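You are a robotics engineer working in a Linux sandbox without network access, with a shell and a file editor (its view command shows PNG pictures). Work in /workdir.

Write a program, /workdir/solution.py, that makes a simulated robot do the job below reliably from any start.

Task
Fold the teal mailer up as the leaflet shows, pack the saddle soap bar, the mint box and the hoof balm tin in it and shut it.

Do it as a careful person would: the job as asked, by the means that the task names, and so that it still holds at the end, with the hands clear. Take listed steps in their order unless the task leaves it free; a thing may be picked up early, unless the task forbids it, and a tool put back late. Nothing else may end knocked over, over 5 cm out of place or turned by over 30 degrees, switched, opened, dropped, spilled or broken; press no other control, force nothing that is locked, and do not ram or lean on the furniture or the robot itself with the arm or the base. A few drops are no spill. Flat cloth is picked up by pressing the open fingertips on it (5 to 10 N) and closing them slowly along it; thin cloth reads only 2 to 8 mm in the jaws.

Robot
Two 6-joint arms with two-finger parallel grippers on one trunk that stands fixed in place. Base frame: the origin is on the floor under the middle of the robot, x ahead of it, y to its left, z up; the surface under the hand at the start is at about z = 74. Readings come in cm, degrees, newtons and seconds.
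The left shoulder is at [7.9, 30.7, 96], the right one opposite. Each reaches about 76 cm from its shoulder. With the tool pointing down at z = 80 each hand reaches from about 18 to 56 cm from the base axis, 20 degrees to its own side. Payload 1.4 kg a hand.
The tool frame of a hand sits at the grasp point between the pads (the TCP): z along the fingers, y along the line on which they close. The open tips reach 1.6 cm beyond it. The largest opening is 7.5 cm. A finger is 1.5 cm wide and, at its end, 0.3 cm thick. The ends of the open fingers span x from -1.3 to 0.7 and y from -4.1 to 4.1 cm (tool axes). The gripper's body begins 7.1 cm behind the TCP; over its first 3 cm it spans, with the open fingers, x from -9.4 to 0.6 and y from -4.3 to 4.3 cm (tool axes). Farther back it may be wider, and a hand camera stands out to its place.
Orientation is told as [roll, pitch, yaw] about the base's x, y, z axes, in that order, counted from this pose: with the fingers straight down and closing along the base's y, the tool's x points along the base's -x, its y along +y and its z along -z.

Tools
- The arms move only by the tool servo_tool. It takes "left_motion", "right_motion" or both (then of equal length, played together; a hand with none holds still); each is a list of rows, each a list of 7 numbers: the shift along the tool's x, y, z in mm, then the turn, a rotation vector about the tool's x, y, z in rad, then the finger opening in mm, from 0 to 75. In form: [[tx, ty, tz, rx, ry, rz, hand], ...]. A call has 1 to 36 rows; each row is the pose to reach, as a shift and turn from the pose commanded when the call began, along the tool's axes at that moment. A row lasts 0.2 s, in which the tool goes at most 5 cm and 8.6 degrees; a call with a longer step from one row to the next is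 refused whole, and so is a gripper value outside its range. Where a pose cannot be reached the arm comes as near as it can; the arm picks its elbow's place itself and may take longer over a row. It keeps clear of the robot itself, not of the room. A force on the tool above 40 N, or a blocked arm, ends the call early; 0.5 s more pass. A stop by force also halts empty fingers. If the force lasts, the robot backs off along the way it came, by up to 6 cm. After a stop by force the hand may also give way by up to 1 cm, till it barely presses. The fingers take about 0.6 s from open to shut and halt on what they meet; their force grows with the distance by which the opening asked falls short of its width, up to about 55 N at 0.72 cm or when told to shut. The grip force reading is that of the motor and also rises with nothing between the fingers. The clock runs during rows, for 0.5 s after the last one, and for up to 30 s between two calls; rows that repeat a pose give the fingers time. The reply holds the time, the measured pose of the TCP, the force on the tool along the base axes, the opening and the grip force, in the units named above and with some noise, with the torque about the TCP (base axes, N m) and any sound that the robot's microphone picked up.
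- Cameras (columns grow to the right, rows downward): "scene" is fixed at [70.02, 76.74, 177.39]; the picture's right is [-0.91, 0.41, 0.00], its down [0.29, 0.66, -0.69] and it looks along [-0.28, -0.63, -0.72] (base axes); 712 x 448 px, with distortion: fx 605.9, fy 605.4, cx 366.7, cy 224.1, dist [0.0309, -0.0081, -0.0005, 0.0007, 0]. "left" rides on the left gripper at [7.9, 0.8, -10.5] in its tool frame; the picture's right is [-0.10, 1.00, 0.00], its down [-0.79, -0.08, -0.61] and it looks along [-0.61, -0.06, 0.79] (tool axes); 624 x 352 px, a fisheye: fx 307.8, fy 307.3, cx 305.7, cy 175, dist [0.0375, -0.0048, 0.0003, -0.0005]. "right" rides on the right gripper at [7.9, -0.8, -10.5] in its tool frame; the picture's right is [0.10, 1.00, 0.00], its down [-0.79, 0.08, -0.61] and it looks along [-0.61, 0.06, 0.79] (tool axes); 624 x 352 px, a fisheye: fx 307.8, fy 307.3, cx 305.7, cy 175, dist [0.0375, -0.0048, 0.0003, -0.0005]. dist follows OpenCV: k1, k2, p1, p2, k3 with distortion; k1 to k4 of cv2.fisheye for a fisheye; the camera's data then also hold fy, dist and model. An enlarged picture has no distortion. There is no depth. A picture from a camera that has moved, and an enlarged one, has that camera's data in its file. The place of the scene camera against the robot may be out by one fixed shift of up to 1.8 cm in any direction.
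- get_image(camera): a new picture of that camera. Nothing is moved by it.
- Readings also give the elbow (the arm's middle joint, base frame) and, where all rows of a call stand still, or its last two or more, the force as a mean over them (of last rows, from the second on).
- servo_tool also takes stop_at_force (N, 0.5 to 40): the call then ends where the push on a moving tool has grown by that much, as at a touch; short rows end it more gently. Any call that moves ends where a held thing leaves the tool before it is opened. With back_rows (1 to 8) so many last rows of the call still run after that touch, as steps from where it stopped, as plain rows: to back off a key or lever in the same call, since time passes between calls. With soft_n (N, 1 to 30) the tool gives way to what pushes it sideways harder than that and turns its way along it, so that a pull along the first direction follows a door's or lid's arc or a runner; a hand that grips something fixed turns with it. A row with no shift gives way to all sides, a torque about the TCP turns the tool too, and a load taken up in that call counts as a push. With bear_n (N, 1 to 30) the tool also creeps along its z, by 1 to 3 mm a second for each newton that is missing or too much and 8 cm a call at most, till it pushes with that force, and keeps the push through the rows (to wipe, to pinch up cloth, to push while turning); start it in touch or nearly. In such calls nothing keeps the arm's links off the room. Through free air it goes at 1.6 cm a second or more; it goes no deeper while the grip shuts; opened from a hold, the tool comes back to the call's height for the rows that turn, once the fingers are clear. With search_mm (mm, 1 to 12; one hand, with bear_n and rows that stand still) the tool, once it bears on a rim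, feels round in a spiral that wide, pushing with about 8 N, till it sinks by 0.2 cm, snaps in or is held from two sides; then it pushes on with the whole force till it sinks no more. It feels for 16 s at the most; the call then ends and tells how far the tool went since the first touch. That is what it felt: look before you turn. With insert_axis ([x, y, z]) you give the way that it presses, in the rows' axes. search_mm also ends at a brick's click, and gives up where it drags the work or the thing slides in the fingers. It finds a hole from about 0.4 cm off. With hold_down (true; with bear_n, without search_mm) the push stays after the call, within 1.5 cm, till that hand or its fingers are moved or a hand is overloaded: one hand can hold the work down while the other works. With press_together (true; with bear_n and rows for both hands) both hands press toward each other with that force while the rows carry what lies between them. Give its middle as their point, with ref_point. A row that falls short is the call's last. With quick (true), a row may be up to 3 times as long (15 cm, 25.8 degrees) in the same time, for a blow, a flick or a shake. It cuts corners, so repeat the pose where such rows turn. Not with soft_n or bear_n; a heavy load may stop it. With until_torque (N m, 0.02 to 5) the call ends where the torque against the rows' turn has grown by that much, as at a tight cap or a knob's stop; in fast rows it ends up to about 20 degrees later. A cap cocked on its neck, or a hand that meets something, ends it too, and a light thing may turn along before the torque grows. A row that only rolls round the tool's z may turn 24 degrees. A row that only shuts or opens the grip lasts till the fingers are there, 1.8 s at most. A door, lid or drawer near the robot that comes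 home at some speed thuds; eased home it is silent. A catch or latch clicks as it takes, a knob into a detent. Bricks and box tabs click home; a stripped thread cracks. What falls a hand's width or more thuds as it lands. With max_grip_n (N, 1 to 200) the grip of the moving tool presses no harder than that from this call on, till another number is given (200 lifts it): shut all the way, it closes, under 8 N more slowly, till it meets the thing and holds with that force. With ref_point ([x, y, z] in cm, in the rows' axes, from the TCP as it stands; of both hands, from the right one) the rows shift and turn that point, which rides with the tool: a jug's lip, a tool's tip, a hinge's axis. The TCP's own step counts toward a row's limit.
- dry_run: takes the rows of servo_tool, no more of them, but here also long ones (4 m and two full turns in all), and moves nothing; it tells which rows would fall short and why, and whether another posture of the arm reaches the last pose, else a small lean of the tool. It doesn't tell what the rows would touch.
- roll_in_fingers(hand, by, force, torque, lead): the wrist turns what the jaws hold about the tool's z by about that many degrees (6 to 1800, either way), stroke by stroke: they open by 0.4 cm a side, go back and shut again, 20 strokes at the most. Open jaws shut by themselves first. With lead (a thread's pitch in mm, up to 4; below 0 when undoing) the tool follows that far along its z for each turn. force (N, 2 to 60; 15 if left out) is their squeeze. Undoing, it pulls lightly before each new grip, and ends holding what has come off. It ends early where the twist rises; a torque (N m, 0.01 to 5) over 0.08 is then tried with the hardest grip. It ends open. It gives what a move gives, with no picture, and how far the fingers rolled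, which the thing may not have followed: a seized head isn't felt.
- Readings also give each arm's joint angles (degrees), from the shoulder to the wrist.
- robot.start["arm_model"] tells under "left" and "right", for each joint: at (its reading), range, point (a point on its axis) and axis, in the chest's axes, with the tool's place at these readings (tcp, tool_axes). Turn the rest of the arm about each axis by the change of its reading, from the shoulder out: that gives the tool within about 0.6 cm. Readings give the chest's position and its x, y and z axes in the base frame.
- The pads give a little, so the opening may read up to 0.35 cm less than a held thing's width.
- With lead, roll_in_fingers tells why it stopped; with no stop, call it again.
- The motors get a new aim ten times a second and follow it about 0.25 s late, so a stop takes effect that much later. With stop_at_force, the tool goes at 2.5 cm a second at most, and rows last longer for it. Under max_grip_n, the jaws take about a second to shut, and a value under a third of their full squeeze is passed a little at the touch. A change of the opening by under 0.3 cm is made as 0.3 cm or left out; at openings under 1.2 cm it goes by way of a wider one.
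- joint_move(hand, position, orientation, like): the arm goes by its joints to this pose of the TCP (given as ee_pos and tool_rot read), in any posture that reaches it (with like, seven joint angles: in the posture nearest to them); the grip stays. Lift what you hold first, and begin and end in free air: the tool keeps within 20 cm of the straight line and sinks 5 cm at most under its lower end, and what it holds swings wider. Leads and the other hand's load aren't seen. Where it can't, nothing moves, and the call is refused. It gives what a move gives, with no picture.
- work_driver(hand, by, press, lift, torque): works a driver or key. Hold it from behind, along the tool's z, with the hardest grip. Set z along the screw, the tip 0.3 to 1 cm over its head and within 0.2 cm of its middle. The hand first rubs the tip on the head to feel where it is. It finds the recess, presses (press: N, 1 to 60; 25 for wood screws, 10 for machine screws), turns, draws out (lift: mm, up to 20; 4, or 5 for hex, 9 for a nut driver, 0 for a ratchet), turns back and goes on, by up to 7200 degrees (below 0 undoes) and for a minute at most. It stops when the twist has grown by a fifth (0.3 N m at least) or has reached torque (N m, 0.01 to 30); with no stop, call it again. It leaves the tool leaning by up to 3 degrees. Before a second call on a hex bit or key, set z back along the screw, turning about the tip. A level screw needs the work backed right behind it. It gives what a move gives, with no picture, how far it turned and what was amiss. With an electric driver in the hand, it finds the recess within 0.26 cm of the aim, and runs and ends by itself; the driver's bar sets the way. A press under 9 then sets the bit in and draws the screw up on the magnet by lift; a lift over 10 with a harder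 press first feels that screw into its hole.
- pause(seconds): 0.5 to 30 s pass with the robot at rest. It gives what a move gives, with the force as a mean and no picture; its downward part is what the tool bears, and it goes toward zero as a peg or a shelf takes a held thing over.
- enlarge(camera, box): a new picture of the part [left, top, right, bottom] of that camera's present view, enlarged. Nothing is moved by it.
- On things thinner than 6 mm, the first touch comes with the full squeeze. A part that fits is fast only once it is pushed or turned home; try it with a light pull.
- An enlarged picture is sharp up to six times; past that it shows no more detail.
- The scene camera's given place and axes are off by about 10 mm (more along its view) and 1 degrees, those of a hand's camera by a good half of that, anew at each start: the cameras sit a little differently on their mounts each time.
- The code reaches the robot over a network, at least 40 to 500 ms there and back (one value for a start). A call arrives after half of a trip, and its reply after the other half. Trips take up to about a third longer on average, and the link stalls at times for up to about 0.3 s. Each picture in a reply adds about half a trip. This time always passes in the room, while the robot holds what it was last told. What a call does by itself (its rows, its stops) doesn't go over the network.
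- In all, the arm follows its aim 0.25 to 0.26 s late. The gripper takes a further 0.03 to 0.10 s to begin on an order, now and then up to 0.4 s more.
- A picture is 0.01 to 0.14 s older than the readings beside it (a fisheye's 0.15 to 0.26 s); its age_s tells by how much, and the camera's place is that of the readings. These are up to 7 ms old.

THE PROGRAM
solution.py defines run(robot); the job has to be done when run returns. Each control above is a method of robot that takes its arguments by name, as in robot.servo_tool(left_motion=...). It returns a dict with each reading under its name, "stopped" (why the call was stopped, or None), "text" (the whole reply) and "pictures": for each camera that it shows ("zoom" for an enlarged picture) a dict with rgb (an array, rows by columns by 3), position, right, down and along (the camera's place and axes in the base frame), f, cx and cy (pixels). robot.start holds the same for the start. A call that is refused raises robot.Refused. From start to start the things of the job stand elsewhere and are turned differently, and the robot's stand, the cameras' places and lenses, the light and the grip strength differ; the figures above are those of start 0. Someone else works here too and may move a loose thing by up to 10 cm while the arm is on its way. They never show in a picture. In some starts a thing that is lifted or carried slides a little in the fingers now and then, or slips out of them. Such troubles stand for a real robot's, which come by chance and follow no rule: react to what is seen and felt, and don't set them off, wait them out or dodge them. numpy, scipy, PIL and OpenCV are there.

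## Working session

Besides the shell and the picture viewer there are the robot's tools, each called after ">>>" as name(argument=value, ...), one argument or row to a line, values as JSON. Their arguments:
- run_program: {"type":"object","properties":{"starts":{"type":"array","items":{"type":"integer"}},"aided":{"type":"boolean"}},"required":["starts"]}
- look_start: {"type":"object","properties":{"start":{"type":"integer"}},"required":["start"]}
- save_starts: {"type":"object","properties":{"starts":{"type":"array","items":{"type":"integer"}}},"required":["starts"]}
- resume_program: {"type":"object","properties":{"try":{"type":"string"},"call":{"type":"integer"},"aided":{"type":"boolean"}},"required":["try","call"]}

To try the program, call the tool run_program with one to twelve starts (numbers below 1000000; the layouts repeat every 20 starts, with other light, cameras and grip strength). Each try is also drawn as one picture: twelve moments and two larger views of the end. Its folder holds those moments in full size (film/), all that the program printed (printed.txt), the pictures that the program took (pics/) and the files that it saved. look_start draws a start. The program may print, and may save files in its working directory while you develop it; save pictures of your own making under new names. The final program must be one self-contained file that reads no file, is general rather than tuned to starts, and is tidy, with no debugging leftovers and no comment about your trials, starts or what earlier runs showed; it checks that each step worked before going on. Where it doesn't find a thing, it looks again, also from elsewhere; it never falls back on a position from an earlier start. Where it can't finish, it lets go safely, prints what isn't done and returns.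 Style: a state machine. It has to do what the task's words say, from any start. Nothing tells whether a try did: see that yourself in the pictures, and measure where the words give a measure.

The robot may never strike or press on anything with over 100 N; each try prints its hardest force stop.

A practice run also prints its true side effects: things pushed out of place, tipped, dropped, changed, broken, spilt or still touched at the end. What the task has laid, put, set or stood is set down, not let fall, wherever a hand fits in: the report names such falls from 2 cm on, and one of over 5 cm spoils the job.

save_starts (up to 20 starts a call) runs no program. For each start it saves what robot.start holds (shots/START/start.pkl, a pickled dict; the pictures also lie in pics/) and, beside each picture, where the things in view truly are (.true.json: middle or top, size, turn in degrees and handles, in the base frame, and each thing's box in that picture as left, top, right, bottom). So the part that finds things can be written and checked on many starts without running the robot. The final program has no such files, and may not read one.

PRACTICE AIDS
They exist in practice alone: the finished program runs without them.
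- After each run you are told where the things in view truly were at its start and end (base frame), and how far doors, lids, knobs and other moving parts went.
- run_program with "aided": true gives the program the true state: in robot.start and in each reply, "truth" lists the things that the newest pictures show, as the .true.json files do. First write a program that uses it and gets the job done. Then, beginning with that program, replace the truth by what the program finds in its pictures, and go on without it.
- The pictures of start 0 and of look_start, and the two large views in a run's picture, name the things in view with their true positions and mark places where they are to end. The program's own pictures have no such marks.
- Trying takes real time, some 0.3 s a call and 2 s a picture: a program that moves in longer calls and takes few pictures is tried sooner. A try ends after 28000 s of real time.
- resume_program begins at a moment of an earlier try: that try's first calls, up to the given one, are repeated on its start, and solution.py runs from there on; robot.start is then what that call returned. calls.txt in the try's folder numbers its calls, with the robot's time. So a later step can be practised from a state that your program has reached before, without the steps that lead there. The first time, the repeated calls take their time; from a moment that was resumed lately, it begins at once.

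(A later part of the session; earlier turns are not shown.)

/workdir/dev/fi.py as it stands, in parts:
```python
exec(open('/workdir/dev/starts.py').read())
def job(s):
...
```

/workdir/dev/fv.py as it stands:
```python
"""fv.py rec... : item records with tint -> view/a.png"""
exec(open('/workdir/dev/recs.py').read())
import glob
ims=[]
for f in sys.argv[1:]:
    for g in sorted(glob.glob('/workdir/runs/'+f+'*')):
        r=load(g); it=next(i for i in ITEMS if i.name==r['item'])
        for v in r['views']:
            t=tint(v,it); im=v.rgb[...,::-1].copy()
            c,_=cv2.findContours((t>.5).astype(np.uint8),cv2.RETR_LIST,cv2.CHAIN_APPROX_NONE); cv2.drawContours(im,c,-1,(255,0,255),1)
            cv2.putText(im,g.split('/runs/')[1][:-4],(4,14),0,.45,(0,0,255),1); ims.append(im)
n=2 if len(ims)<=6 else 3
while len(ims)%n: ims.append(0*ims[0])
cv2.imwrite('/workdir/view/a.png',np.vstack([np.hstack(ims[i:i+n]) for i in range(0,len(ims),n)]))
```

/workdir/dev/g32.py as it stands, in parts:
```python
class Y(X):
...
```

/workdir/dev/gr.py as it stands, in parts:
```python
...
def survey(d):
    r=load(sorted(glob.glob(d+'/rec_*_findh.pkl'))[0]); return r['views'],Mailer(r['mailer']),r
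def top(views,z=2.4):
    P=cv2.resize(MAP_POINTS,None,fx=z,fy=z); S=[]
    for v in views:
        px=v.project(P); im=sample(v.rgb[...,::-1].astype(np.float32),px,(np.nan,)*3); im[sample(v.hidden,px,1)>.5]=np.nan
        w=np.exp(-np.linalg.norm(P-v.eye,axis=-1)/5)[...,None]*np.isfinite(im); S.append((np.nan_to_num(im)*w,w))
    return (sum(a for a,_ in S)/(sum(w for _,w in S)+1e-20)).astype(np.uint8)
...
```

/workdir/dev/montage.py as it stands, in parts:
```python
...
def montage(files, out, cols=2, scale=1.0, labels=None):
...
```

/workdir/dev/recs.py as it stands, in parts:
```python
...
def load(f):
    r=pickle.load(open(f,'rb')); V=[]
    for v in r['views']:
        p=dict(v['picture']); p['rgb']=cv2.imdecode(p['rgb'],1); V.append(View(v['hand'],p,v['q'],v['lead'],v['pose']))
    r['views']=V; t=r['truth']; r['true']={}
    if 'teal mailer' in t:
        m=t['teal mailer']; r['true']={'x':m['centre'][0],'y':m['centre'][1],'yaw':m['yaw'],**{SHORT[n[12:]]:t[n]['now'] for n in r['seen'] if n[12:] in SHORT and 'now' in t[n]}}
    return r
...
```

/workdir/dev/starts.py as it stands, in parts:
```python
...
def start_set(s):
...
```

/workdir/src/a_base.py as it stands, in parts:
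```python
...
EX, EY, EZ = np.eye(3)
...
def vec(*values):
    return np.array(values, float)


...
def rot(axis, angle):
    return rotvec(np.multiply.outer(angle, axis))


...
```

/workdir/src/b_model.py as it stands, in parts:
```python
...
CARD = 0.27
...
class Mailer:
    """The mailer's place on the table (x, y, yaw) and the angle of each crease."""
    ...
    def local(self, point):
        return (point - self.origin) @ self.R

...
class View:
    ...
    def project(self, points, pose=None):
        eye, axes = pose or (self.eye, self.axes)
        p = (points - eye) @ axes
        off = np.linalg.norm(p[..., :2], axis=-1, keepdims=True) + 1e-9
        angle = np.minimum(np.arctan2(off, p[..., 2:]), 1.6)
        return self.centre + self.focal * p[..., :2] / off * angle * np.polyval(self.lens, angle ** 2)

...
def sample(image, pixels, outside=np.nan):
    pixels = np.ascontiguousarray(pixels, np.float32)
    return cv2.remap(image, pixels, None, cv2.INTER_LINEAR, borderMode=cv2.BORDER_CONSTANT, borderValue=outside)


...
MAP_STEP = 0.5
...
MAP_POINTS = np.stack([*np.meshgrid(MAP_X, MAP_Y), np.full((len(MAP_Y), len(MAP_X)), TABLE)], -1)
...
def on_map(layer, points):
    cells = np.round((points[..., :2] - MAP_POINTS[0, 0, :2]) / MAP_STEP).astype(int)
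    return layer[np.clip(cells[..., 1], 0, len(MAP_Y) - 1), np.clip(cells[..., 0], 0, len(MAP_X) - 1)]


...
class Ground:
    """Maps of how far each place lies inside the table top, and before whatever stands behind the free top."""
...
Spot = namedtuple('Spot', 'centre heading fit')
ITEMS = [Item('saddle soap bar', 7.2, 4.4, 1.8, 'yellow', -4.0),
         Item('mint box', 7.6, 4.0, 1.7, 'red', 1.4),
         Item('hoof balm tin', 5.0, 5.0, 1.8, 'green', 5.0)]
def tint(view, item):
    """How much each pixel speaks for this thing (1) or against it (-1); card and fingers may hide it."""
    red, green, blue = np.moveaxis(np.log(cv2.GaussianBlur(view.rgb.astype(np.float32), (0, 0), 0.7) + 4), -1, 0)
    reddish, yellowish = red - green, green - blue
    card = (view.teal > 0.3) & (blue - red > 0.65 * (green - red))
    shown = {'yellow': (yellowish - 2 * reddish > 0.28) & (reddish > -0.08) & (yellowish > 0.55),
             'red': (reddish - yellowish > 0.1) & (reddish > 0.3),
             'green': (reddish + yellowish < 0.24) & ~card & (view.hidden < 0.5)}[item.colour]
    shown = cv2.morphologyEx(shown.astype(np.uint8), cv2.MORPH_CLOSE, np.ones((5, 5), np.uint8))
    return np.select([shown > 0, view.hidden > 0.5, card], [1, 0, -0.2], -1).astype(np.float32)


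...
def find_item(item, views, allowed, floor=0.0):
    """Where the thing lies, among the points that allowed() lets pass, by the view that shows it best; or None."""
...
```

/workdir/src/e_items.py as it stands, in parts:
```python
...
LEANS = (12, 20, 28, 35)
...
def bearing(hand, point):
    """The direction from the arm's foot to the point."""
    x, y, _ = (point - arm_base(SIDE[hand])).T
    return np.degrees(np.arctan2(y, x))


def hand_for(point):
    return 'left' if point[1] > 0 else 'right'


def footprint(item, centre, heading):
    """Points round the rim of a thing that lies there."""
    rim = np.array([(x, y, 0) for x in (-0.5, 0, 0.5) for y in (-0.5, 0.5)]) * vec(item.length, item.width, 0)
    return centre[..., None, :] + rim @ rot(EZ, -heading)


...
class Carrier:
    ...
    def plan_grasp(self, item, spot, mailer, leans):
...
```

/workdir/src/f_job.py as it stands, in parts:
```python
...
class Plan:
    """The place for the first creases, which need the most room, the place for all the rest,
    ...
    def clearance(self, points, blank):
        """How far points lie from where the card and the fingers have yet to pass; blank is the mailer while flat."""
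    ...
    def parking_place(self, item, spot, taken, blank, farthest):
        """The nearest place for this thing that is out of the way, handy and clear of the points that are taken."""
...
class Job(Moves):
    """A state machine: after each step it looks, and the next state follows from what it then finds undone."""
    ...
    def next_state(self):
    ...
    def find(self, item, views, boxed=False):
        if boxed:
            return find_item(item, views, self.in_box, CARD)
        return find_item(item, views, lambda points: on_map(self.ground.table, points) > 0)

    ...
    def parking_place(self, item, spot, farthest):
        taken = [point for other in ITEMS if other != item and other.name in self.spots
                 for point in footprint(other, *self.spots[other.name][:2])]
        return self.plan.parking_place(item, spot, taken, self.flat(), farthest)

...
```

View /workdir/view/a.png

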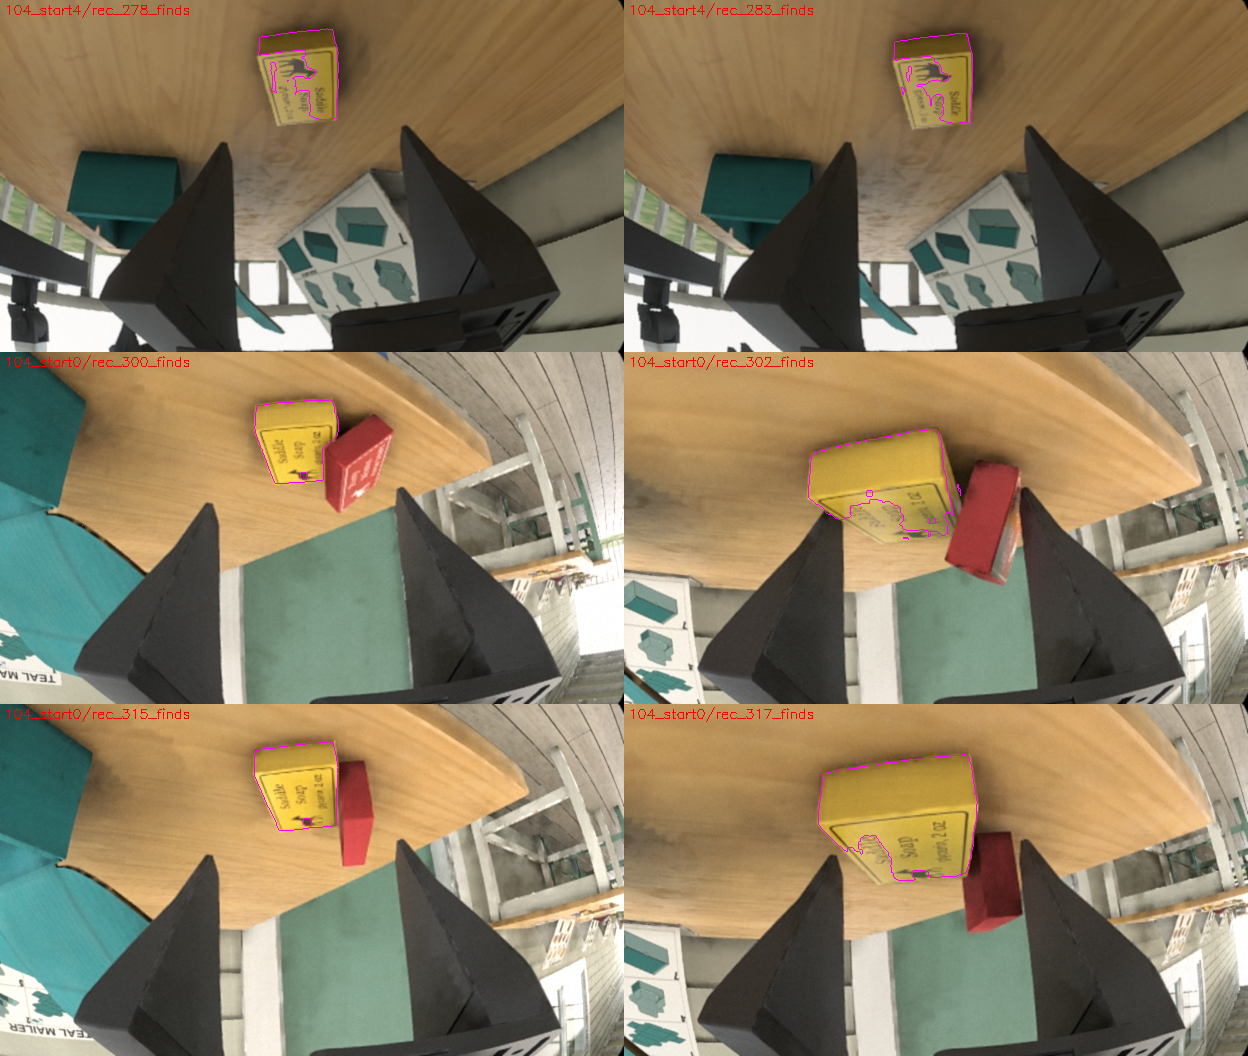

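```bash
cd /workdir; cat > dev/hue.py <<'EOF'
exec(open('/workdir/dev/recs.py').read())
import glob
from multiprocessing import Pool
it=ITEMS[0]
def job(g):
    r=load(g); t=r['truth'].get(it.name); out=[]
    if not t or it.name not in r['seen'] or r['level']>74.1: return out
    for v in r['views']:
        c=vec(*t['centre'][:2],75.8)+vec(r['off']['x'],r['off']['y'],0); d=np.linalg.norm(c-v.eye)
        if d>30: continue
        P=c+np.array([(x,y,0) for x in np.linspace(-2.2,2.2,12) for y in np.linspace(-1.2,1.2,8)])@rot(EZ,t['yaw']).T
        px=v.project(P)
        if (px<0).any() or (px>(623,351)).any(): continue
        L=np.log(cv2.GaussianBlur(v.rgb.astype(np.float32),(0,0),.7)+4); R=L[...,0]-L[...,1]; Y=L[...,1]-L[...,2]
        wood=(R>.1)&(Y>.15)&(R<1.5*Y)&(R>.45*Y)
        if wood.sum()<500: continue
        h=np.degrees(np.arctan2(R,Y)); hs=sample(h,px[None],0)[0]; ys=sample(Y,px[None],0)[0]
        ww=(R>.05)&(Y>.25)&(h<60)
        out.append(f"{g.split('/runs/')[1][:-10]:26s} d{d:.0f} soap h{np.percentile(hs,[20,50,80]).round()} y{np.percentile(ys,[20,50,80]).round(2)} wood h{np.percentile(h[wood],[2,50,98]).round()} y{np.percentile(Y[wood],[2,50,98]).round(2)}")
    return out
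if __name__=='__main__':
    G=sorted(glob.glob('/workdir/runs/086*/rec_*finds.pkl')+glob.glob('/workdir/runs/104*/rec_*finds.pkl')+glob.glob('/workdir/runs/083*/rec_*finds.pkl'))
    G=[g for g in G if not('104_start4' in g and int(g[-13:-10])>285) and not('104_start0' in g and int(g[-13:-10])>320)]
    for o in Pool(2).map(job,G):
        for l in o: print(l)
EOF
OMP_NUM_THREADS=1 python3 dev/hue.py | head -70
```

```text
083_start2/rec_265         d20 soap h[10. 10. 12.] y[1.05 1.11 1.15] wood h[25. 29. 37.] y[0.19 0.44 0.54]
083_start2/rec_267         d13 soap h[10. 11. 13.] y[0.99 1.05 1.18] wood h[25. 29. 37.] y[0.2  0.43 0.55]
083_start7/rec_225         d21 soap h[11. 12. 14.] y[0.82 0.88 0.94] wood h[27. 30. 38.] y[0.17 0.41 0.49]
083_start7/rec_227         d15 soap h[15. 16. 18.] y[0.37 0.44 0.51] wood h[27. 30. 40.] y[0.16 0.4  0.5 ]
083_start7/rec_233         d22 soap h[11. 12. 14.] y[0.79 0.85 0.93] wood h[27. 30. 38.] y[0.17 0.41 0.49]
083_start7/rec_235         d15 soap h[15. 16. 18.] y[0.37 0.44 0.51] wood h[28. 30. 40.] y[0.16 0.4  0.5 ]
083_start7/rec_241         d22 soap h[11. 12. 14.] y[0.79 0.86 0.93] wood h[27. 30. 38.] y[0.16 0.41 0.49]
083_start7/rec_243         d15 soap h[15. 16. 19.] y[0.39 0.46 0.53] wood h[28. 30. 40.] y[0.16 0.4  0.51]
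083_start7/rec_249         d22 soap h[11. 12. 14.] y[0.79 0.85 0.91] wood h[27. 30. 37.] y[0.17 0.41 0.49]
083_start7/rec_251         d15 soap h[15. 16. 18.] y[0.39 0.46 0.52] wood h[28. 30. 40.] y[0.16 0.4  0.5 ]
083_start7/rec_257         d22 soap h[11. 12. 14.] y[0.78 0.85 0.91] wood h[27. 30. 37.] y[0.17 0.41 0.49]
083_start7/rec_259         d15 soap h[15. 16. 18.] y[0.39 0.46 0.53] wood h[28. 30. 40.] y[0.16 0.4  0.5 ]
083_start7/rec_265         d22 soap h[11. 12. 14.] y[0.77 0.86 0.92] wood h[27. 30. 37.] y[0.17 0.41 0.49]
083_start7/rec_267         d15 soap h[15. 16. 18.] y[0.39 0.47 0.54] wood h[28. 30. 40.] y[0.16 0.4  0.5 ]
083_start7/rec_278         d22 soap h[11. 12. 14.] y[0.79 0.85 0.92] wood h[27. 30. 37.] y[0.17 0.41 0.49]
083_start7/rec_280         d15 soap h[15. 16. 17.] y[0.39 0.46 0.52] wood h[28. 30. 40.] y[0.16 0.4  0.5 ]
083_start7/rec_286         d22 soap h[11. 12. 14.] y[0.78 0.85 0.93] wood h[27. 30. 37.] y[0.17 0.41 0.49]
083_start7/rec_288         d15 soap h[15. 16. 18.] y[0.4  0.46 0.54] wood h[28. 30. 40.] y[0.16 0.4  0.51]
083_start7/rec_294         d22 soap h[11. 12. 14.] y[0.77 0.85 0.91] wood h[27. 30. 37.] y[0.16 0.41 0.49]
083_start7/rec_296         d15 soap h[15. 16. 18.] y[0.38 0.46 0.52] wood h[28. 31. 40.] y[0.16 0.4  0.5 ]
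083_start7/rec_302         d22 soap h[11. 12. 14.] y[0.79 0.86 0.92] wood h[27. 30. 37.] y[0.17 0.41 0.49]
083_start7/rec_304         d15 soap h[14. 16. 18.] y[0.41 0.47 0.55] wood h[27. 30. 40.] y[0.16 0.4  0.5 ]
083_start7/rec_310         d22 soap h[11. 12. 14.] y[0.79 0.87 0.92] wood h[27. 30. 37.] y[0.17 0.41 0.49]
083_start7/rec_312         d15 soap h[15. 16. 18.] y[0.38 0.44 0.52] wood h[28. 30. 40.] y[0.16 0.4  0.5 ]
083_start7/rec_318         d22 soap h[11. 12. 14.] y[0.79 0.86 0.93] wood h[27. 30. 37.] y[0.17 0.41 0.49]
083_start7/rec_320         d15 soap h[14. 16. 18.] y[0.42 0.48 0.57] wood h[27. 30. 40.] y[0.16 0.4  0.51]
083_start7/rec_331         d22 soap h[11. 12. 14.] y[0.78 0.85 0.92] wood h[27. 30. 37.] y[0.17 0.41 0.49]
083_start7/rec_333         d15 soap h[15. 16. 18.] y[0.4  0.46 0.54] wood h[27. 30. 40.] y[0.16 0.4  0.51]
083_start7/rec_339         d22 soap h[11. 12. 14.] y[0.78 0.86 0.92] wood h[27. 30. 37.] y[0.17 0.41 0.49]
083_start7/rec_341         d15 soap h[15. 16. 18.] y[0.39 0.46 0.54] wood h[28. 30. 40.] y[0.16 0.4  0.51]
083_start7/rec_347         d22 soap h[11. 12. 14.] y[0.77 0.85 0.92] wood h[27. 30. 37.] y[0.17 0.41 0.49]
083_start7/rec_349         d15 soap h[15. 16. 18.] y[0.39 0.46 0.53] wood h[28. 30. 40.] y[0.16 0.4  0.51]
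083_start7/rec_355         d22 soap h[11. 12. 14.] y[0.79 0.87 0.94] wood h[27. 30. 37.] y[0.17 0.41 0.49]
083_start7/rec_357         d15 soap h[15. 16. 18.] y[0.39 0.45 0.51] wood h[28. 30. 40.] y[0.16 0.4  0.5 ]
083_start7/rec_363         d22 soap h[11. 12. 14.] y[0.79 0.86 0.93] wood h[27. 30. 38.] y[0.17 0.41 0.49]
083_start7/rec_365         d15 soap h[15. 16. 18.] y[0.41 0.47 0.54] wood h[28. 30. 40.] y[0.16 0.4  0.5 ]
083_start7/rec_371         d22 soap h[11. 12. 14.] y[0.78 0.86 0.92] wood h[27. 30. 37.] y[0.17 0.41 0.49]
083_start7/rec_373         d15 soap h[14. 16. 18.] y[0.41 0.47 0.55] wood h[28. 30. 40.] y[0.16 0.4  0.51]
083_start7/rec_384         d22 soap h[11. 12. 14.] y[0.8  0.87 0.94] wood h[27. 30. 37.] y[0.17 0.41 0.49]
083_start7/rec_386         d15 soap h[15. 16. 18.] y[0.39 0.46 0.51] wood h[28. 30. 40.] y[0.16 0.4  0.5 ]
083_start7/rec_392         d22 soap h[11. 12. 13.] y[0.81 0.87 0.94] wood h[27. 30. 37.] y[0.17 0.41 0.49]
083_start7/rec_394         d15 soap h[14. 16. 18.] y[0.42 0.48 0.56] wood h[27. 30. 40.] y[0.16 0.4  0.51]
083_start7/rec_400         d22 soap h[11. 12. 14.] y[0.8  0.86 0.93] wood h[27. 30. 37.] y[0.17 0.41 0.49]
083_start7/rec_402         d15 soap h[15. 16. 18.] y[0.39 0.45 0.52] wood h[28. 30. 40.] y[0.16 0.4  0.5 ]
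083_start7/rec_408         d22 soap h[11. 12. 14.] y[0.78 0.86 0.92] wood h[27. 30. 37.] y[0.17 0.41 0.49]
083_start7/rec_410         d15 soap h[14. 16. 18.] y[0.41 0.48 0.55] wood h[28. 30. 40.] y[0.16 0.4  0.5 ]
083_start7/rec_416         d22 soap h[11. 12. 14.] y[0.79 0.86 0.92] wood h[27. 30. 37.] y[0.17 0.41 0.49]
083_start7/rec_418         d15 soap h[15. 16. 18.] y[0.4  0.45 0.51] wood h[28. 30. 40.] y[0.16 0.4  0.5 ]
083_start7/rec_424         d22 soap h[11. 12. 14.] y[0.8  0.85 0.92] wood h[27. 30. 37.] y[0.17 0.41 0.49]
083_start7/rec_426         d15 soap h[15. 16. 18.] y[0.4  0.45 0.54] wood h[28. 31. 40.] y[0.16 0.4  0.5 ]
086_start0/rec_021         d19 soap h[ 6. 10. 31.] y[0.37 0.7  0.87] wood h[26. 28. 34.] y[0.25 0.43 0.49]
086_start0/rec_023         d13 soap h[12. 17. 33.] y[0.3  0.57 0.93] wood h[25. 29. 36.] y[0.22 0.4  0.51]
086_start0/rec_031         d18 soap h[ 7.  9. 18.] y[0.65 0.99 1.04] wood h[26. 28. 33.] y[0.25 0.44 0.5 ]
086_start1/rec_016         d27 soap h[ 7.  8. 10.] y[1.03 1.06 1.08] wood h[24. 26. 35.] y[0.17 0.43 0.51]
086_start1/rec_019         d22 soap h[3. 6. 7.] y[0.69 0.79 0.86] wood h[24. 25. 30.] y[0.23 0.43 0.49]
086_start1/rec_021         d15 soap h[ 8.  9. 12.] y[0.84 0.92 1.02] wood h[24. 26. 32.] y[0.19 0.41 0.48]
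086_start1/rec_029         d22 soap h[1. 4. 6.] y[0.7  0.78 0.82] wood h[24. 26. 29.] y[0.27 0.42 0.49]
086_start1/rec_271         d21 soap h[5. 6. 8.] y[0.77 0.87 0.92] wood h[24. 26. 29.] y[0.27 0.43 0.5 ]
086_start1/rec_273         d15 soap h[ 7.  9. 11.] y[0.91 0.94 0.99] wood h[24. 26. 30.] y[0.26 0.42 0.5 ]
086_start17/rec_278        d20 soap h[7. 7. 9.] y[0.93 0.97 1.01] wood h[24. 26. 30.] y[0.23 0.37 0.45]
086_start17/rec_280        d14 soap h[ 8. 10. 11.] y[0.55 0.63 0.69] wood h[24. 26. 32.] y[0.22 0.36 0.46]
086_start5/rec_326         d21 soap h[11. 13. 14.] y[0.53 0.73 0.87] wood h[26. 29. 39.] y[0.17 0.43 0.51]
086_start5/rec_328         d13 soap h[ 9. 10. 12.] y[1.   1.07 1.16] wood h[26. 29. 37.] y[0.2  0.44 0.51]
104_start0/rec_021         d19 soap h[ 6. 11. 31.] y[0.38 0.83 0.93] wood h[26. 29. 34.] y[0.25 0.43 0.49]
104_start0/rec_023         d13 soap h[12. 14. 33.] y[0.31 0.75 0.93] wood h[25. 29. 36.] y[0.21 0.4  0.52]
104_start0/rec_031         d18 soap h[ 7.  8. 12.] y[0.8  0.95 1.  ] wood h[26. 28. 33.] y[0.25 0.44 0.49]
104_start0/rec_300         d18 soap h[10. 11. 12.] y[0.93 1.04 1.07] wood h[26. 28. 34.] y[0.25 0.44 0.5 ]
104_start0/rec_302         d11 soap h[11. 12. 15.] y[0.5  0.61 0.7 ] wood h[25. 29. 35.] y[0.21 0.43 0.53]
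104_start0/rec_315         d18 soap h[10. 11. 12.] y[0.95 1.02 1.05] wood h[26. 28. 33.] y[0.25 0.44 0.49]
104_start0/rec_317         d10 soap h[10. 11. 12.] y[0.7  0.77 0.87] wood h[25. 29. 36.] y[0.22 0.42 0.53]
```

```bash
cd /workdir; cat > dev/fr.py <<'EOF'
"""fr.py letter glob...: regression of find_item on records"""
exec(open('/workdir/dev/recs.py').read())
import glob
from multiprocessing import Pool
def job(g):
    r=load(g); it=next(i for i in ITEMS if i.name==r['item']); t=r['truth'].get(it.name) if it.name in r['seen'] else None
    m=Mailer(r['mailer']); boxed=r['level']>74.1
    sp=find_item(it,r['views'],(lambda p:np.all(np.abs(m.local(p)[...,:2])<(8,4.6),-1)) if boxed else (lambda p:(p[...,0]>19)&(p[...,0]<75)&(np.abs(p[...,1])<60)),CARD*boxed)
    n=g.split('/runs/')[1].replace('_start','_').replace('rec_','')[:-10]
    if sp is None: return f"{n}{'B'*boxed}:MISS" if t else f'{n}:none'
    if not t: return f'{n}:?{sp.centre[:2].round()}f{sp.fit:.2f}'
    e=np.linalg.norm(sp.centre[:2]-t['centre'][:2]-vec(r['off']['x'],r['off']['y']))
    return f"{n}{'B'*boxed}:{e:.1f}/f{sp.fit:.2f}"
if __name__=='__main__':
    G=sorted(f for p in sys.argv[2:] for f in glob.glob(f'/workdir/runs/{p}*/rec_*find{sys.argv[1]}.pkl'))
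    G=[g for g in G if not('104_start4' in g and int(g[-13:-10])>285) and not('104_start0' in g and int(g[-13:-10])>330) and not('083_start7' in g and int(g[-13:-10])>240)]
    print('  '.join(Pool(2).map(job,G)))
EOF
export OMP_NUM_THREADS=1; python3 dev/fr.py s 083 086 104
python3 - <<'EOF'
p='/workdir/src/b_model.py'; s=open(p).read()
s=s.replace("""    shown = {'yellow': (yellowish - 2 * reddish > 0.28) & (reddish > -0.08) & (yellowish > 0.55),
""","""    hue = np.degrees(np.arctan2(reddish, yellowish))
    wood = np.median(np.r_[hue[(yellowish > 0.3) & (np.abs(hue - 30) < 9)], 28])
    shown = {'yellow': (hue > -8) & (hue < wood - 7) & (yellowish > 0.25),
""")
s=s.replace("""    shown = cv2.morphologyEx(shown.astype(np.uint8), cv2.MORPH_CLOSE, np.ones((5, 5), np.uint8))
""","""    shown = cv2.morphologyEx(shown.astype(np.uint8), cv2.MORPH_CLOSE, np.ones((5, 5), np.uint8))
""")
open(p,'w').write(s)
EOF
echo; python3 dev/fr.py s 083 086 104
```

```text
083_2/016:0.3/f0.75  083_2/265:0.4/f0.87  083_2/267:0.4/f0.89  083_2/277B:0.2/f0.88  083_7/016:0.2/f0.76  083_7/225:0.1/f0.74  083_7/227:MISS  083_7/231:0.4/f0.69  083_7/233:0.1/f0.74  083_7/235:MISS  083_7/239:0.4/f0.72  086_0/016:2.0/f0.75  086_0/021:1.9/f0.89  086_0/023:2.1/f0.89  086_0/031:1.9/f0.89  086_1/016:0.4/f0.79  086_1/019:0.1/f0.87  086_1/021:0.1/f0.90  086_1/029:0.5/f0.86  086_1/271:0.5/f0.84  086_1/273:0.6/f0.80  086_1/283B:0.2/f0.80  086_10/016:2.2/f0.68  086_14/016:0.3/f0.81  086_17/016:0.4/f0.79  086_17/278:0.3/f0.89  086_17/280:0.7/f0.79  086_17/290B:0.3/f0.48  086_5/016:1.1/f0.50  086_5/326:0.4/f0.36  086_5/328:0.3/f0.85  086_5/338B:0.1/f0.80  104_0/016:2.0/f0.74  104_0/021:1.9/f0.90  104_0/023:2.0/f0.88  104_0/031:1.8/f0.90  104_0/300:1.5/f0.76  104_0/302:MISS  104_0/313:1.6/f0.67  104_0/315:1.5/f0.86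  104_0/317:0.8/f0.69  104_0/327B:MISS  104_11/016:0.2/f0.75  104_11/019:0.1/f0.80  104_11/021:0.3/f0.77  104_11/029:0.2/f0.84  104_11/281:0.4/f0.84  104_11/283:0.2/f0.83  104_11/293B:0.4/f0.84  104_12/016:0.8/f0.79  104_12/021:0.9/f0.83  104_12/023:1.0/f0.79  104_12/031:0.9/f0.83  104_12/276:1.0/f0.83  104_12/278:1.0/f0.80  104_12/288B:0.5/f0.86  104_3/016:0.1/f0.86  104_4/016:0.6/f0.83  104_4/278:MISS  104_4/281:0.6/f0.77  104_4/283:MISS  104_6/016:0.3/f0.84  104_6/261:0.4/f0.89  104_6/263:0.4/f0.88  104_6/273B:0.2/f0.77  104_8/016:0.4/f0.72  104_9/016:0.8/f0.77  104_9/271:0.8/f0.86  104_9/273:0.8/f0.85  104_9/283B:0.3/f0.75

083_2/016:0.3/f0.83  083_2/265:0.4/f0.91  083_2/267:0.4/f0.92  083_2/277B:0.2/f0.88  083_7/016:0.1/f0.84  083_7/225:0.2/f0.87  083_7/227:0.4/f0.81  083_7/231:0.3/f0.79  083_7/233:0.2/f0.87  083_7/235:0.5/f0.80  083_7/239:0.4/f0.80  086_0/016:1.8/f0.83  086_0/021:2.0/f0.91  086_0/023:2.1/f0.95  086_0/031:1.8/f0.91  086_1/016:0.3/f0.85  086_1/019:0.1/f0.88  086_1/021:0.1/f0.90  086_1/029:0.5/f0.88  086_1/271:0.5/f0.87  086_1/273:0.6/f0.84  086_1/283B:0.2/f0.85  086_10/016:2.1/f0.85  086_14/016:0.3/f0.87  086_17/016:0.4/f0.83  086_17/278:0.4/f0.92  086_17/280:0.4/f0.91  086_17/290B:0.4/f0.52  086_5/016:0.4/f0.81  086_5/326:0.4/f0.85  086_5/328:0.3/f0.88  086_5/338B:0.2/f0.81  104_0/016:1.8/f0.84  104_0/021:1.9/f0.92  104_0/023:2.0/f0.94  104_0/031:1.9/f0.90  104_0/300:1.7/f0.80  104_0/302:1.4/f0.87  104_0/313:1.5/f0.79  104_0/315:1.6/f0.90  104_0/317:1.4/f0.91  104_0/327B:MISS  104_11/016:0.1/f0.87  104_11/019:0.1/f0.90  104_11/021:0.3/f0.92  104_11/029:0.1/f0.89  104_11/281:0.3/f0.91  104_11/283:0.1/f0.91  104_11/293B:0.4/f0.89  104_12/016:0.9/f0.86  104_12/021:1.0/f0.91  104_12/023:0.9/f0.93  104_12/031:0.9/f0.90  104_12/276:1.0/f0.90  104_12/278:0.7/f0.89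  104_12/288B:0.2/f0.84  104_3/016:0.1/f0.86  104_4/016:0.6/f0.87  104_4/278:0.5/f0.86  104_4/281:0.6/f0.81  104_4/283:0.4/f0.86  104_6/016:0.3/f0.82  104_6/261:0.4/f0.89  104_6/263:0.4/f0.88  104_6/273B:0.3/f0.78  104_8/016:0.4/f0.87  104_9/016:0.8/f0.85  104_9/271:0.8/f0.91  104_9/273:0.8/f0.90  104_9/283B:0.4/f0.79
```

```bash
cd /workdir; export OMP_NUM_THREADS=1; python3 dev/fr.py m 083 086 104; echo; python3 dev/fr.py h 083 086 104
```

```text
083_2/016:0.2/f0.85  083_2/283:0.3/f0.83  083_2/285:0.2/f0.89  083_2/287:0.1/f0.91  083_2/297B:0.2/f0.86  083_7/016:0.2/f0.85  086_0/016:1.1/f0.86  086_0/035:1.3/f0.90  086_0/037:1.5/f0.93  086_0/045:MISS  086_0/048:MISS  086_0/051:MISS  086_0/054:MISS  086_0/057:MISS  086_1/016:0.4/f0.70  086_1/291:0.4/f0.88  086_1/293:0.6/f0.87  086_1/303B:0.3/f0.84  086_10/016:1.8/f0.84  086_14/016:0.3/f0.73  086_17/016:0.3/f0.83  086_17/019:0.5/f0.87  086_17/021:0.3/f0.90  086_17/029:0.5/f0.87  086_17/296:0.5/f0.88  086_17/298:0.6/f0.87  086_17/308B:0.4/f0.85  086_5/016:0.5/f0.82  086_5/344:0.6/f0.88  086_5/346:0.4/f0.89  086_5/356B:0.2/f0.84  104_0/016:1.1/f0.87  104_0/035:1.3/f0.90  104_0/037:1.5/f0.92  104_0/045:2.8/f0.82  104_11/016:0.2/f0.86  104_11/299:0.1/f0.87  104_11/301:0.8/f0.34  104_11/304:0.1/f0.78  104_11/306:0.1/f0.88  104_11/308:0.1/f0.89  104_11/318B:0.3/f0.77  104_12/016:0.8/f0.81  104_12/035:1.0/f0.90  104_12/037:1.1/f0.92  104_12/045:1.0/f0.89  104_12/294:1.2/f0.89  104_12/296:1.1/f0.90  104_12/306B:0.3/f0.86  104_3/016:0.2/f0.82  104_3/019:0.2/f0.85  104_3/021:0.3/f0.84  104_3/029:0.2/f0.86  104_4/016:0.3/f0.72  104_6/016:0.3/f0.75  104_6/279:0.4/f0.82  104_6/281:0.4/f0.89  104_6/291B:0.2/f0.79  104_8/016:0.3/f0.84  104_8/019:0.7/f0.89  104_8/021:0.8/f0.91  104_8/029:0.5/f0.87  104_9/016:0.6/f0.87  104_9/019:0.8/f0.80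  104_9/021:1.2/f0.43  104_9/029:1.0/f0.87  104_9/289:0.9/f0.88  104_9/291:0.7/f0.87  104_9/301B:0.2/f0.82

083_2/016:0.5/f0.80  083_2/019:0.5/f0.87  083_2/021:0.7/f0.79  083_2/024:0.4/f0.86  083_2/026:0.6/f0.83  083_2/034:0.6/f0.81  083_2/308:0.3/f0.79  083_2/310:0.5/f0.76  083_2/320B:0.3/f0.68  083_7/016:0.4/f0.82  086_0/016:1.1/f0.76  086_1/016:0.5/f0.80  086_1/033:0.2/f0.81  086_1/035:0.2/f0.75  086_1/043:0.2/f0.76  086_1/314:0.1/f0.78  086_1/316:0.2/f0.80  086_1/326B:0.2/f0.79  086_10/016:1.7/f0.65  086_10/019:2.0/f0.78  086_10/021:2.1/f0.74  086_10/029:2.0/f0.77  086_14/016:0.5/f0.77  086_17/016:0.4/f0.84  086_17/033:0.6/f0.86  086_17/035:0.4/f0.85  086_17/043:0.5/f0.83  086_17/319:0.6/f0.86  086_17/321:0.5/f0.81  086_17/331B:0.3/f0.75  086_5/016:0.4/f0.82  086_5/019:0.4/f0.89  086_5/021:0.6/f0.95  086_5/029:0.6/f0.87  086_5/367:1.0/f0.77  086_5/369:1.2/f0.70  086_5/379B:0.1/f0.60  104_0/016:1.1/f0.76  104_11/016:0.4/f0.83  104_11/033:0.2/f0.86  104_11/035:0.3/f0.83  104_11/043:0.3/f0.84  104_11/329:0.2/f0.84  104_11/331:0.4/f0.83  104_11/341B:0.2/f0.60  104_12/016:0.9/f0.67  104_12/317:1.0/f0.71  104_12/319:1.1/f0.65  104_12/329B:4.1/f0.32  104_3/016:0.5/f0.77  104_4/016:0.7/f0.86  104_6/016:0.3/f0.78  104_6/019:0.6/f0.82  104_6/021:1.0/f0.71  104_6/029:0.4/f0.87  104_6/302:0.4/f0.84  104_6/304:0.6/f0.82  104_6/314B:0.1/f0.83  104_8/016:0.2/f0.84  104_9/016:0.6/f0.88  104_9/312:0.8/f0.93  104_9/314:1.0/f0.26  104_9/324B:0.2/f0.47
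```

```bash
cd /workdir; python3 dev/fv.py 104_start11/rec_301_f 104_start9/rec_021_f 104_start9/rec_314_f 104_start9/rec_324_f 104_start12/rec_329_f 104_start0/rec_327_f
```

```text
(no output)
```

View /workdir/view/a.png

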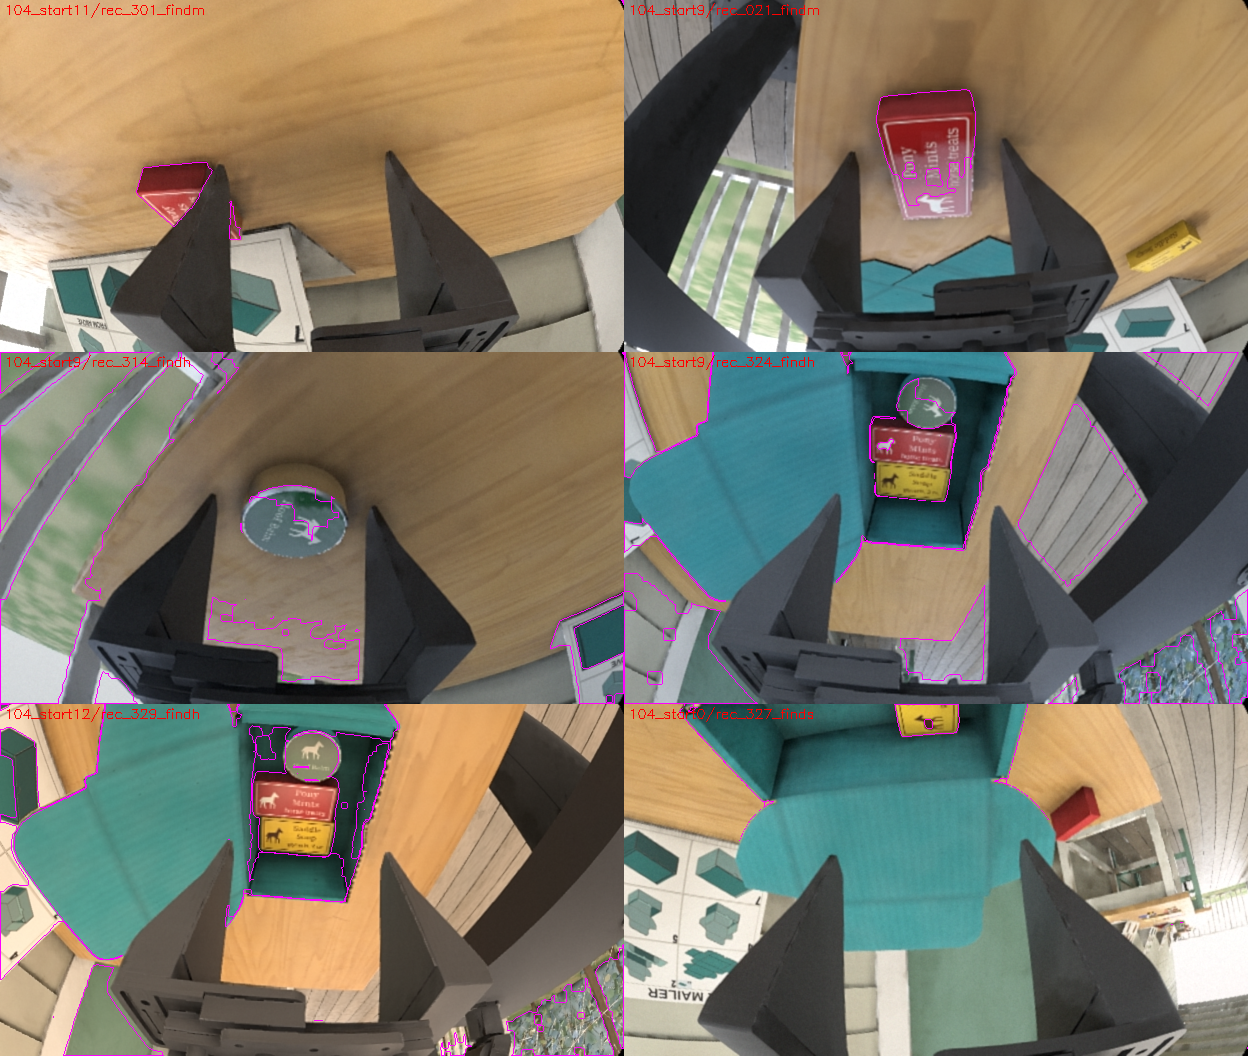

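```bash
cd /workdir; cat dev/gr.py dev/cks.py dev/starts.py; ls dev
```

```text
"""gr.py RUN...: top views with the table map"""
exec(open('/workdir/dev/recs.py').read())
def survey(d):
    r=load(sorted(glob.glob(d+'/rec_*_findh.pkl'))[0]); return r['views'],Mailer(r['mailer']),r
def top(views,z=2.4):
    P=cv2.resize(MAP_POINTS,None,fx=z,fy=z); S=[]
    for v in views:
        px=v.project(P); im=sample(v.rgb[...,::-1].astype(np.float32),px,(np.nan,)*3); im[sample(v.hidden,px,1)>.5]=np.nan
        w=np.exp(-np.linalg.norm(P-v.eye,axis=-1)/5)[...,None]*np.isfinite(im); S.append((np.nan_to_num(im)*w,w))
    return (sum(a for a,_ in S)/(sum(w for _,w in S)+1e-20)).astype(np.uint8)
if __name__=='__main__':
  I=[];L=[];z=2.4
  for a in sys.argv[1:]:
    for d in sorted(glob.glob(f'/workdir/runs/{a}*')):
        V,m,r=survey(d); g=Ground(V,m); im=top(V); pl=Plan(g)
        for lay,c in ((g.room,(255,0,0)),(g.table,(0,0,255))):
            cv2.drawContours(im,cv2.findContours((cv2.resize(lay,None,fx=z,fy=z)>0).astype(np.uint8),cv2.RETR_LIST,cv2.CHAIN_APPROX_NONE)[0],-1,c,1)
        for q,c in ((pl.first,(255,255,255)),(pl.work,(0,255,255))):
            for p in q.place(RIM_PANEL[::6],RIM_POINT[::6]): cv2.circle(im,tuple(int(x) for x in (p[:2]-MAP_POINTS[0,0,:2])/MAP_STEP*z),0,c,-1)
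        I.append(np.ascontiguousarray(im[::-1].transpose(1,0,2)[::-1,::-1][:, ::-1])); L.append(d[14:]); print(d[14:],brief(pl.first),brief(pl.work),pl.lead)
  montage(I,'/workdir/view/a.png',2 if len(I)<5 else 3,1 if len(I)<5 else .85,L)
exec(open('/workdir/dev/recs.py').read())
import io
class Dev(Job): pass
class Spy: pass
def load_ck(f):
    d=pickle.load(open(f,'rb'))
    class U(pickle.Unpickler):
        def persistent_load(s,n): return None if n=='robot' else globals()[n]
    return U(io.BytesIO(d['job'])).load(),d
exec(open('/workdir/dev/recs.py').read()); import json
def start_set(s):
    c=f'/tmp/sv_{s}.pkl'; st=pickle.load(open(f'/workdir/shots/{s}/start.pkl','rb')); T={}
    for f in glob.glob(f'/workdir/shots/{s}/pics/*.true.json'):
        d=json.load(open(f)); T.update({t['name']:t for t in (d if isinstance(d,list) else d.get('things',d))})
    class R: start=st
    rig=Rig(R); V=[rig.view(h,st['pictures'][h]) for h in HANDS]; t=T['teal mailer']; m=M(*t['centre'][:2],t['yaw'])
    if os.path.exists(c):
        for v,p in zip(V,pickle.load(open(c,'rb'))): v.eye,v.axes=p
    else: [fit_camera(v,m) for v in V]; pickle.dump([(v.eye,v.axes) for v in V],open(c,'wb'))
    return V,m,T
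alldry.sh
body.py
build.py
cks.py
col.py
dry.py
dry2.py
e1.py
e2.py
e3.py
e4.py
e5.py
e6.py
e7.py
e8.py
e9.py
est.py
f1.py
f2.py
fi.py
fi2.py
fr.py
fv.py
g1.py
g10.py
g11.py
g12.py
g13.py
g14.py
g15.py
g16.py
g17.py
g18.py
g19.py
g2.py
g20.py
g21.py
g22.py
g23.py
g24.py
g25.py
g26.py
g27.py
g28.py
g29.py
g3.py
g30.py
g31.py
g32.py
g33.py
g34.py
g35.py
g36.py
g37.py
g38.py
g39.py
g4.py
g5.py
g6.py
g7.py
g8.py
g9.py
gr.py
hooks.py
hue.py
k1.py
kin0.py
lab.py
last.sh
lay.py
lib0.py
lk.py
montage.py
o.py
range.py
reach.py
recs.py
rect.py
rig1.py
rig2.py
short.sh
starts.py
sum.py
t1.py
top.py
vis0.py
w.py
x0.py
x1.py
```

```bash
cd /workdir; cat > dev/pk.py <<'EOF'
"""pk.py starts...: simulated parking on survey records (or start pictures)"""
exec(open('/workdir/dev/starts.py').read()); exec(open('/workdir/dev/gr.py').read().split('if __name__')[0].split('\n',2)[2])
z=3
def job(s):
    D=[d for d in sorted(glob.glob(f'/workdir/runs/*_start{s}')) if glob.glob(d+'/rec_016_findh.pkl')]
    if D: V,m,r=survey(D[-1])
    else: V,m,T=start_set(s)
    st=pickle.load(open(f'/workdir/shots/{s}/start.pkl','rb'))
    class R: start=st
    J=Job(R); J.mailer=m; J.ground=g=Ground(V,m); J.plan=pl=Plan(g); J.lead=pl.lead
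    J.spots={it.name:sp for it in ITEMS if (sp:=J.find(it,V))}
    im=top(V,z); px=lambda p:tuple(int(x) for x in (p[:2]-MAP_POINTS[0,0,:2])/MAP_STEP*z)
    cv2.drawContours(im,cv2.findContours((cv2.resize(g.table,None,fx=z,fy=z)>0).astype(np.uint8),cv2.RETR_LIST,cv2.CHAIN_APPROX_NONE)[0],-1,(0,0,255),1)
    cv2.drawContours(im,cv2.findContours((cv2.resize(pl.clearance(MAP_POINTS,m),None,fx=z,fy=z)>0).astype(np.uint8),cv2.RETR_LIST,cv2.CHAIN_APPROX_NONE)[0],-1,(255,255,255),1)
    out=f'{s}{"" if D else "*"}: '
    for _ in range(8):
        state=J.next_state()
        if state[0]!='park': break
        it=next(i for i in ITEMS if i.name==state[1]); sp=J.spots.pop(it.name); t0=time.time(); gr=J.carrier.plan_grasp(it,sp,m,LEANS)
        new=J.parking_place(it,sp,49+min(gr.lean if gr else 20,15)/3)
        if not isinstance(new,Spot): new=Spot(new,bearing(hand_for(sp.centre),new),1)
        J.spots[it.name]=new; out+=f'{it.colour[0]}{sp.centre[:2].round()}->{new.centre[:2]} h{new.heading:.0f} in{on_map(g.table,footprint(it,*new[:2])).min():.1f} cl{pl.clearance(footprint(it,*new[:2]),m).min():.1f} {time.time()-t0:.1f}s; '
        cv2.line(im,px(sp.centre),px(new.centre),(0,0,0),1)
    for it in ITEMS:
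        if sp:=J.spots.get(it.name):
            c=sp.centre+np.array([(-1,-1,0),(-1,1,0),(1,1,0),(1,-1,0)])*vec(it.length,it.width,0)/2@rot(EZ,-sp.heading)
            cv2.polylines(im,[np.array([px(p) for p in c])],True,{'y':(0,255,255),'r':(0,0,255),'g':(0,255,0)}[it.colour[0]],2)
    return np.ascontiguousarray(im[int(20*z):int(280*z),int(30*z):int(160*z)].transpose(1,0,2)[::-1,::-1]),out
if __name__=='__main__':
    from multiprocessing import Pool
    S=[int(a) for a in sys.argv[1:]]; R=Pool(2).map(job,S)
    for _,o in R: print(o)
    montage([r[0] for r in R],'/workdir/view/a.png',2 if len(S)<=6 else 3,1 if len(S)<=6 else .65,[str(s) for s in S])
EOF
OMP_NUM_THREADS=1 python3 dev/pk.py 0 1 2 3 4 5 6 7 8 9 10 11 12 13 14 15 16 17 18 19
```

```text
0: y[63.  7.]->[55. 24.] h-7 in5.5 cl2.9 0.1s; r[43. 11.]->[57. 26.] h-4 in5.3 cl5.2 0.1s; 
1: y[38. 23.]->[45. 35.] h7 in15.2 cl3.4 0.0s; g[ 37. -32.]->[ 41. -39.] h-14 in19.1 cl3.0 0.1s; 
2: g[ 43. -19.]->[ 51. -29.] h1 in18.2 cl2.9 0.1s; 
3: r[47. 20.]->[44. 43.] h19 in11.4 cl2.9 0.1s; 
4: 
5: g[ 38. -13.]->[ 51. -29.] h1 in17.2 cl2.9 0.1s; 
6: g[59. -6.]->[ 51. -29.] h1 in18.0 cl2.9 0.1s; 
7: 
8: r[30. 15.]->[43. 37.] h11 in12.5 cl3.3 0.1s; 
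9: r[34. 26.]->[40. 37.] h12 in9.0 cl3.3 0.1s; 
10: g[ 59. -25.]->[ 57. -29.] h1 in10.8 cl3.0 0.1s; 
11: y[35. 31.]->[38. 37.] h12 in17.0 cl3.1 0.1s; g[ 42. -27.]->[ 45. -37.] h-10 in19.0 cl3.1 0.1s; 
12: y[58. 18.]->[56. 21.] h-10 in12.5 cl3.7 0.1s; r[31. 22.]->[39. 37.] h12 in13.0 cl3.3 0.1s; 
13*: y[61. 28.]->[59. 29.] h-1 in16.0 cl3.3 0.1s; r[44. 29.]->[46. 33.] h4 in16.0 cl3.7 0.1s; 
14: 
15*: r[31. 32.]->[39. 37.] h12 in4.6 cl3.3 0.1s; 
16*: r[42. 37.]->[44. 41.] h16 in17.4 cl3.0 0.1s; 
17: r[42. 35.]->[43. 37.] h11 in13.5 cl3.3 0.1s; g[ 41. -29.]->[ 45. -37.] h-10 in15.0 cl3.1 0.1s; 
18*: r[48. 28.]->[53. 28.] h-2 in18.4 cl3.6 0.1s; g[ 43. -28.]->[ 45. -37.] h-10 in16.7 cl3.1 0.1s; 
19*: y[45. 19.]->[53. 22.] h-10 in13.7 cl3.6 0.1s; 
```

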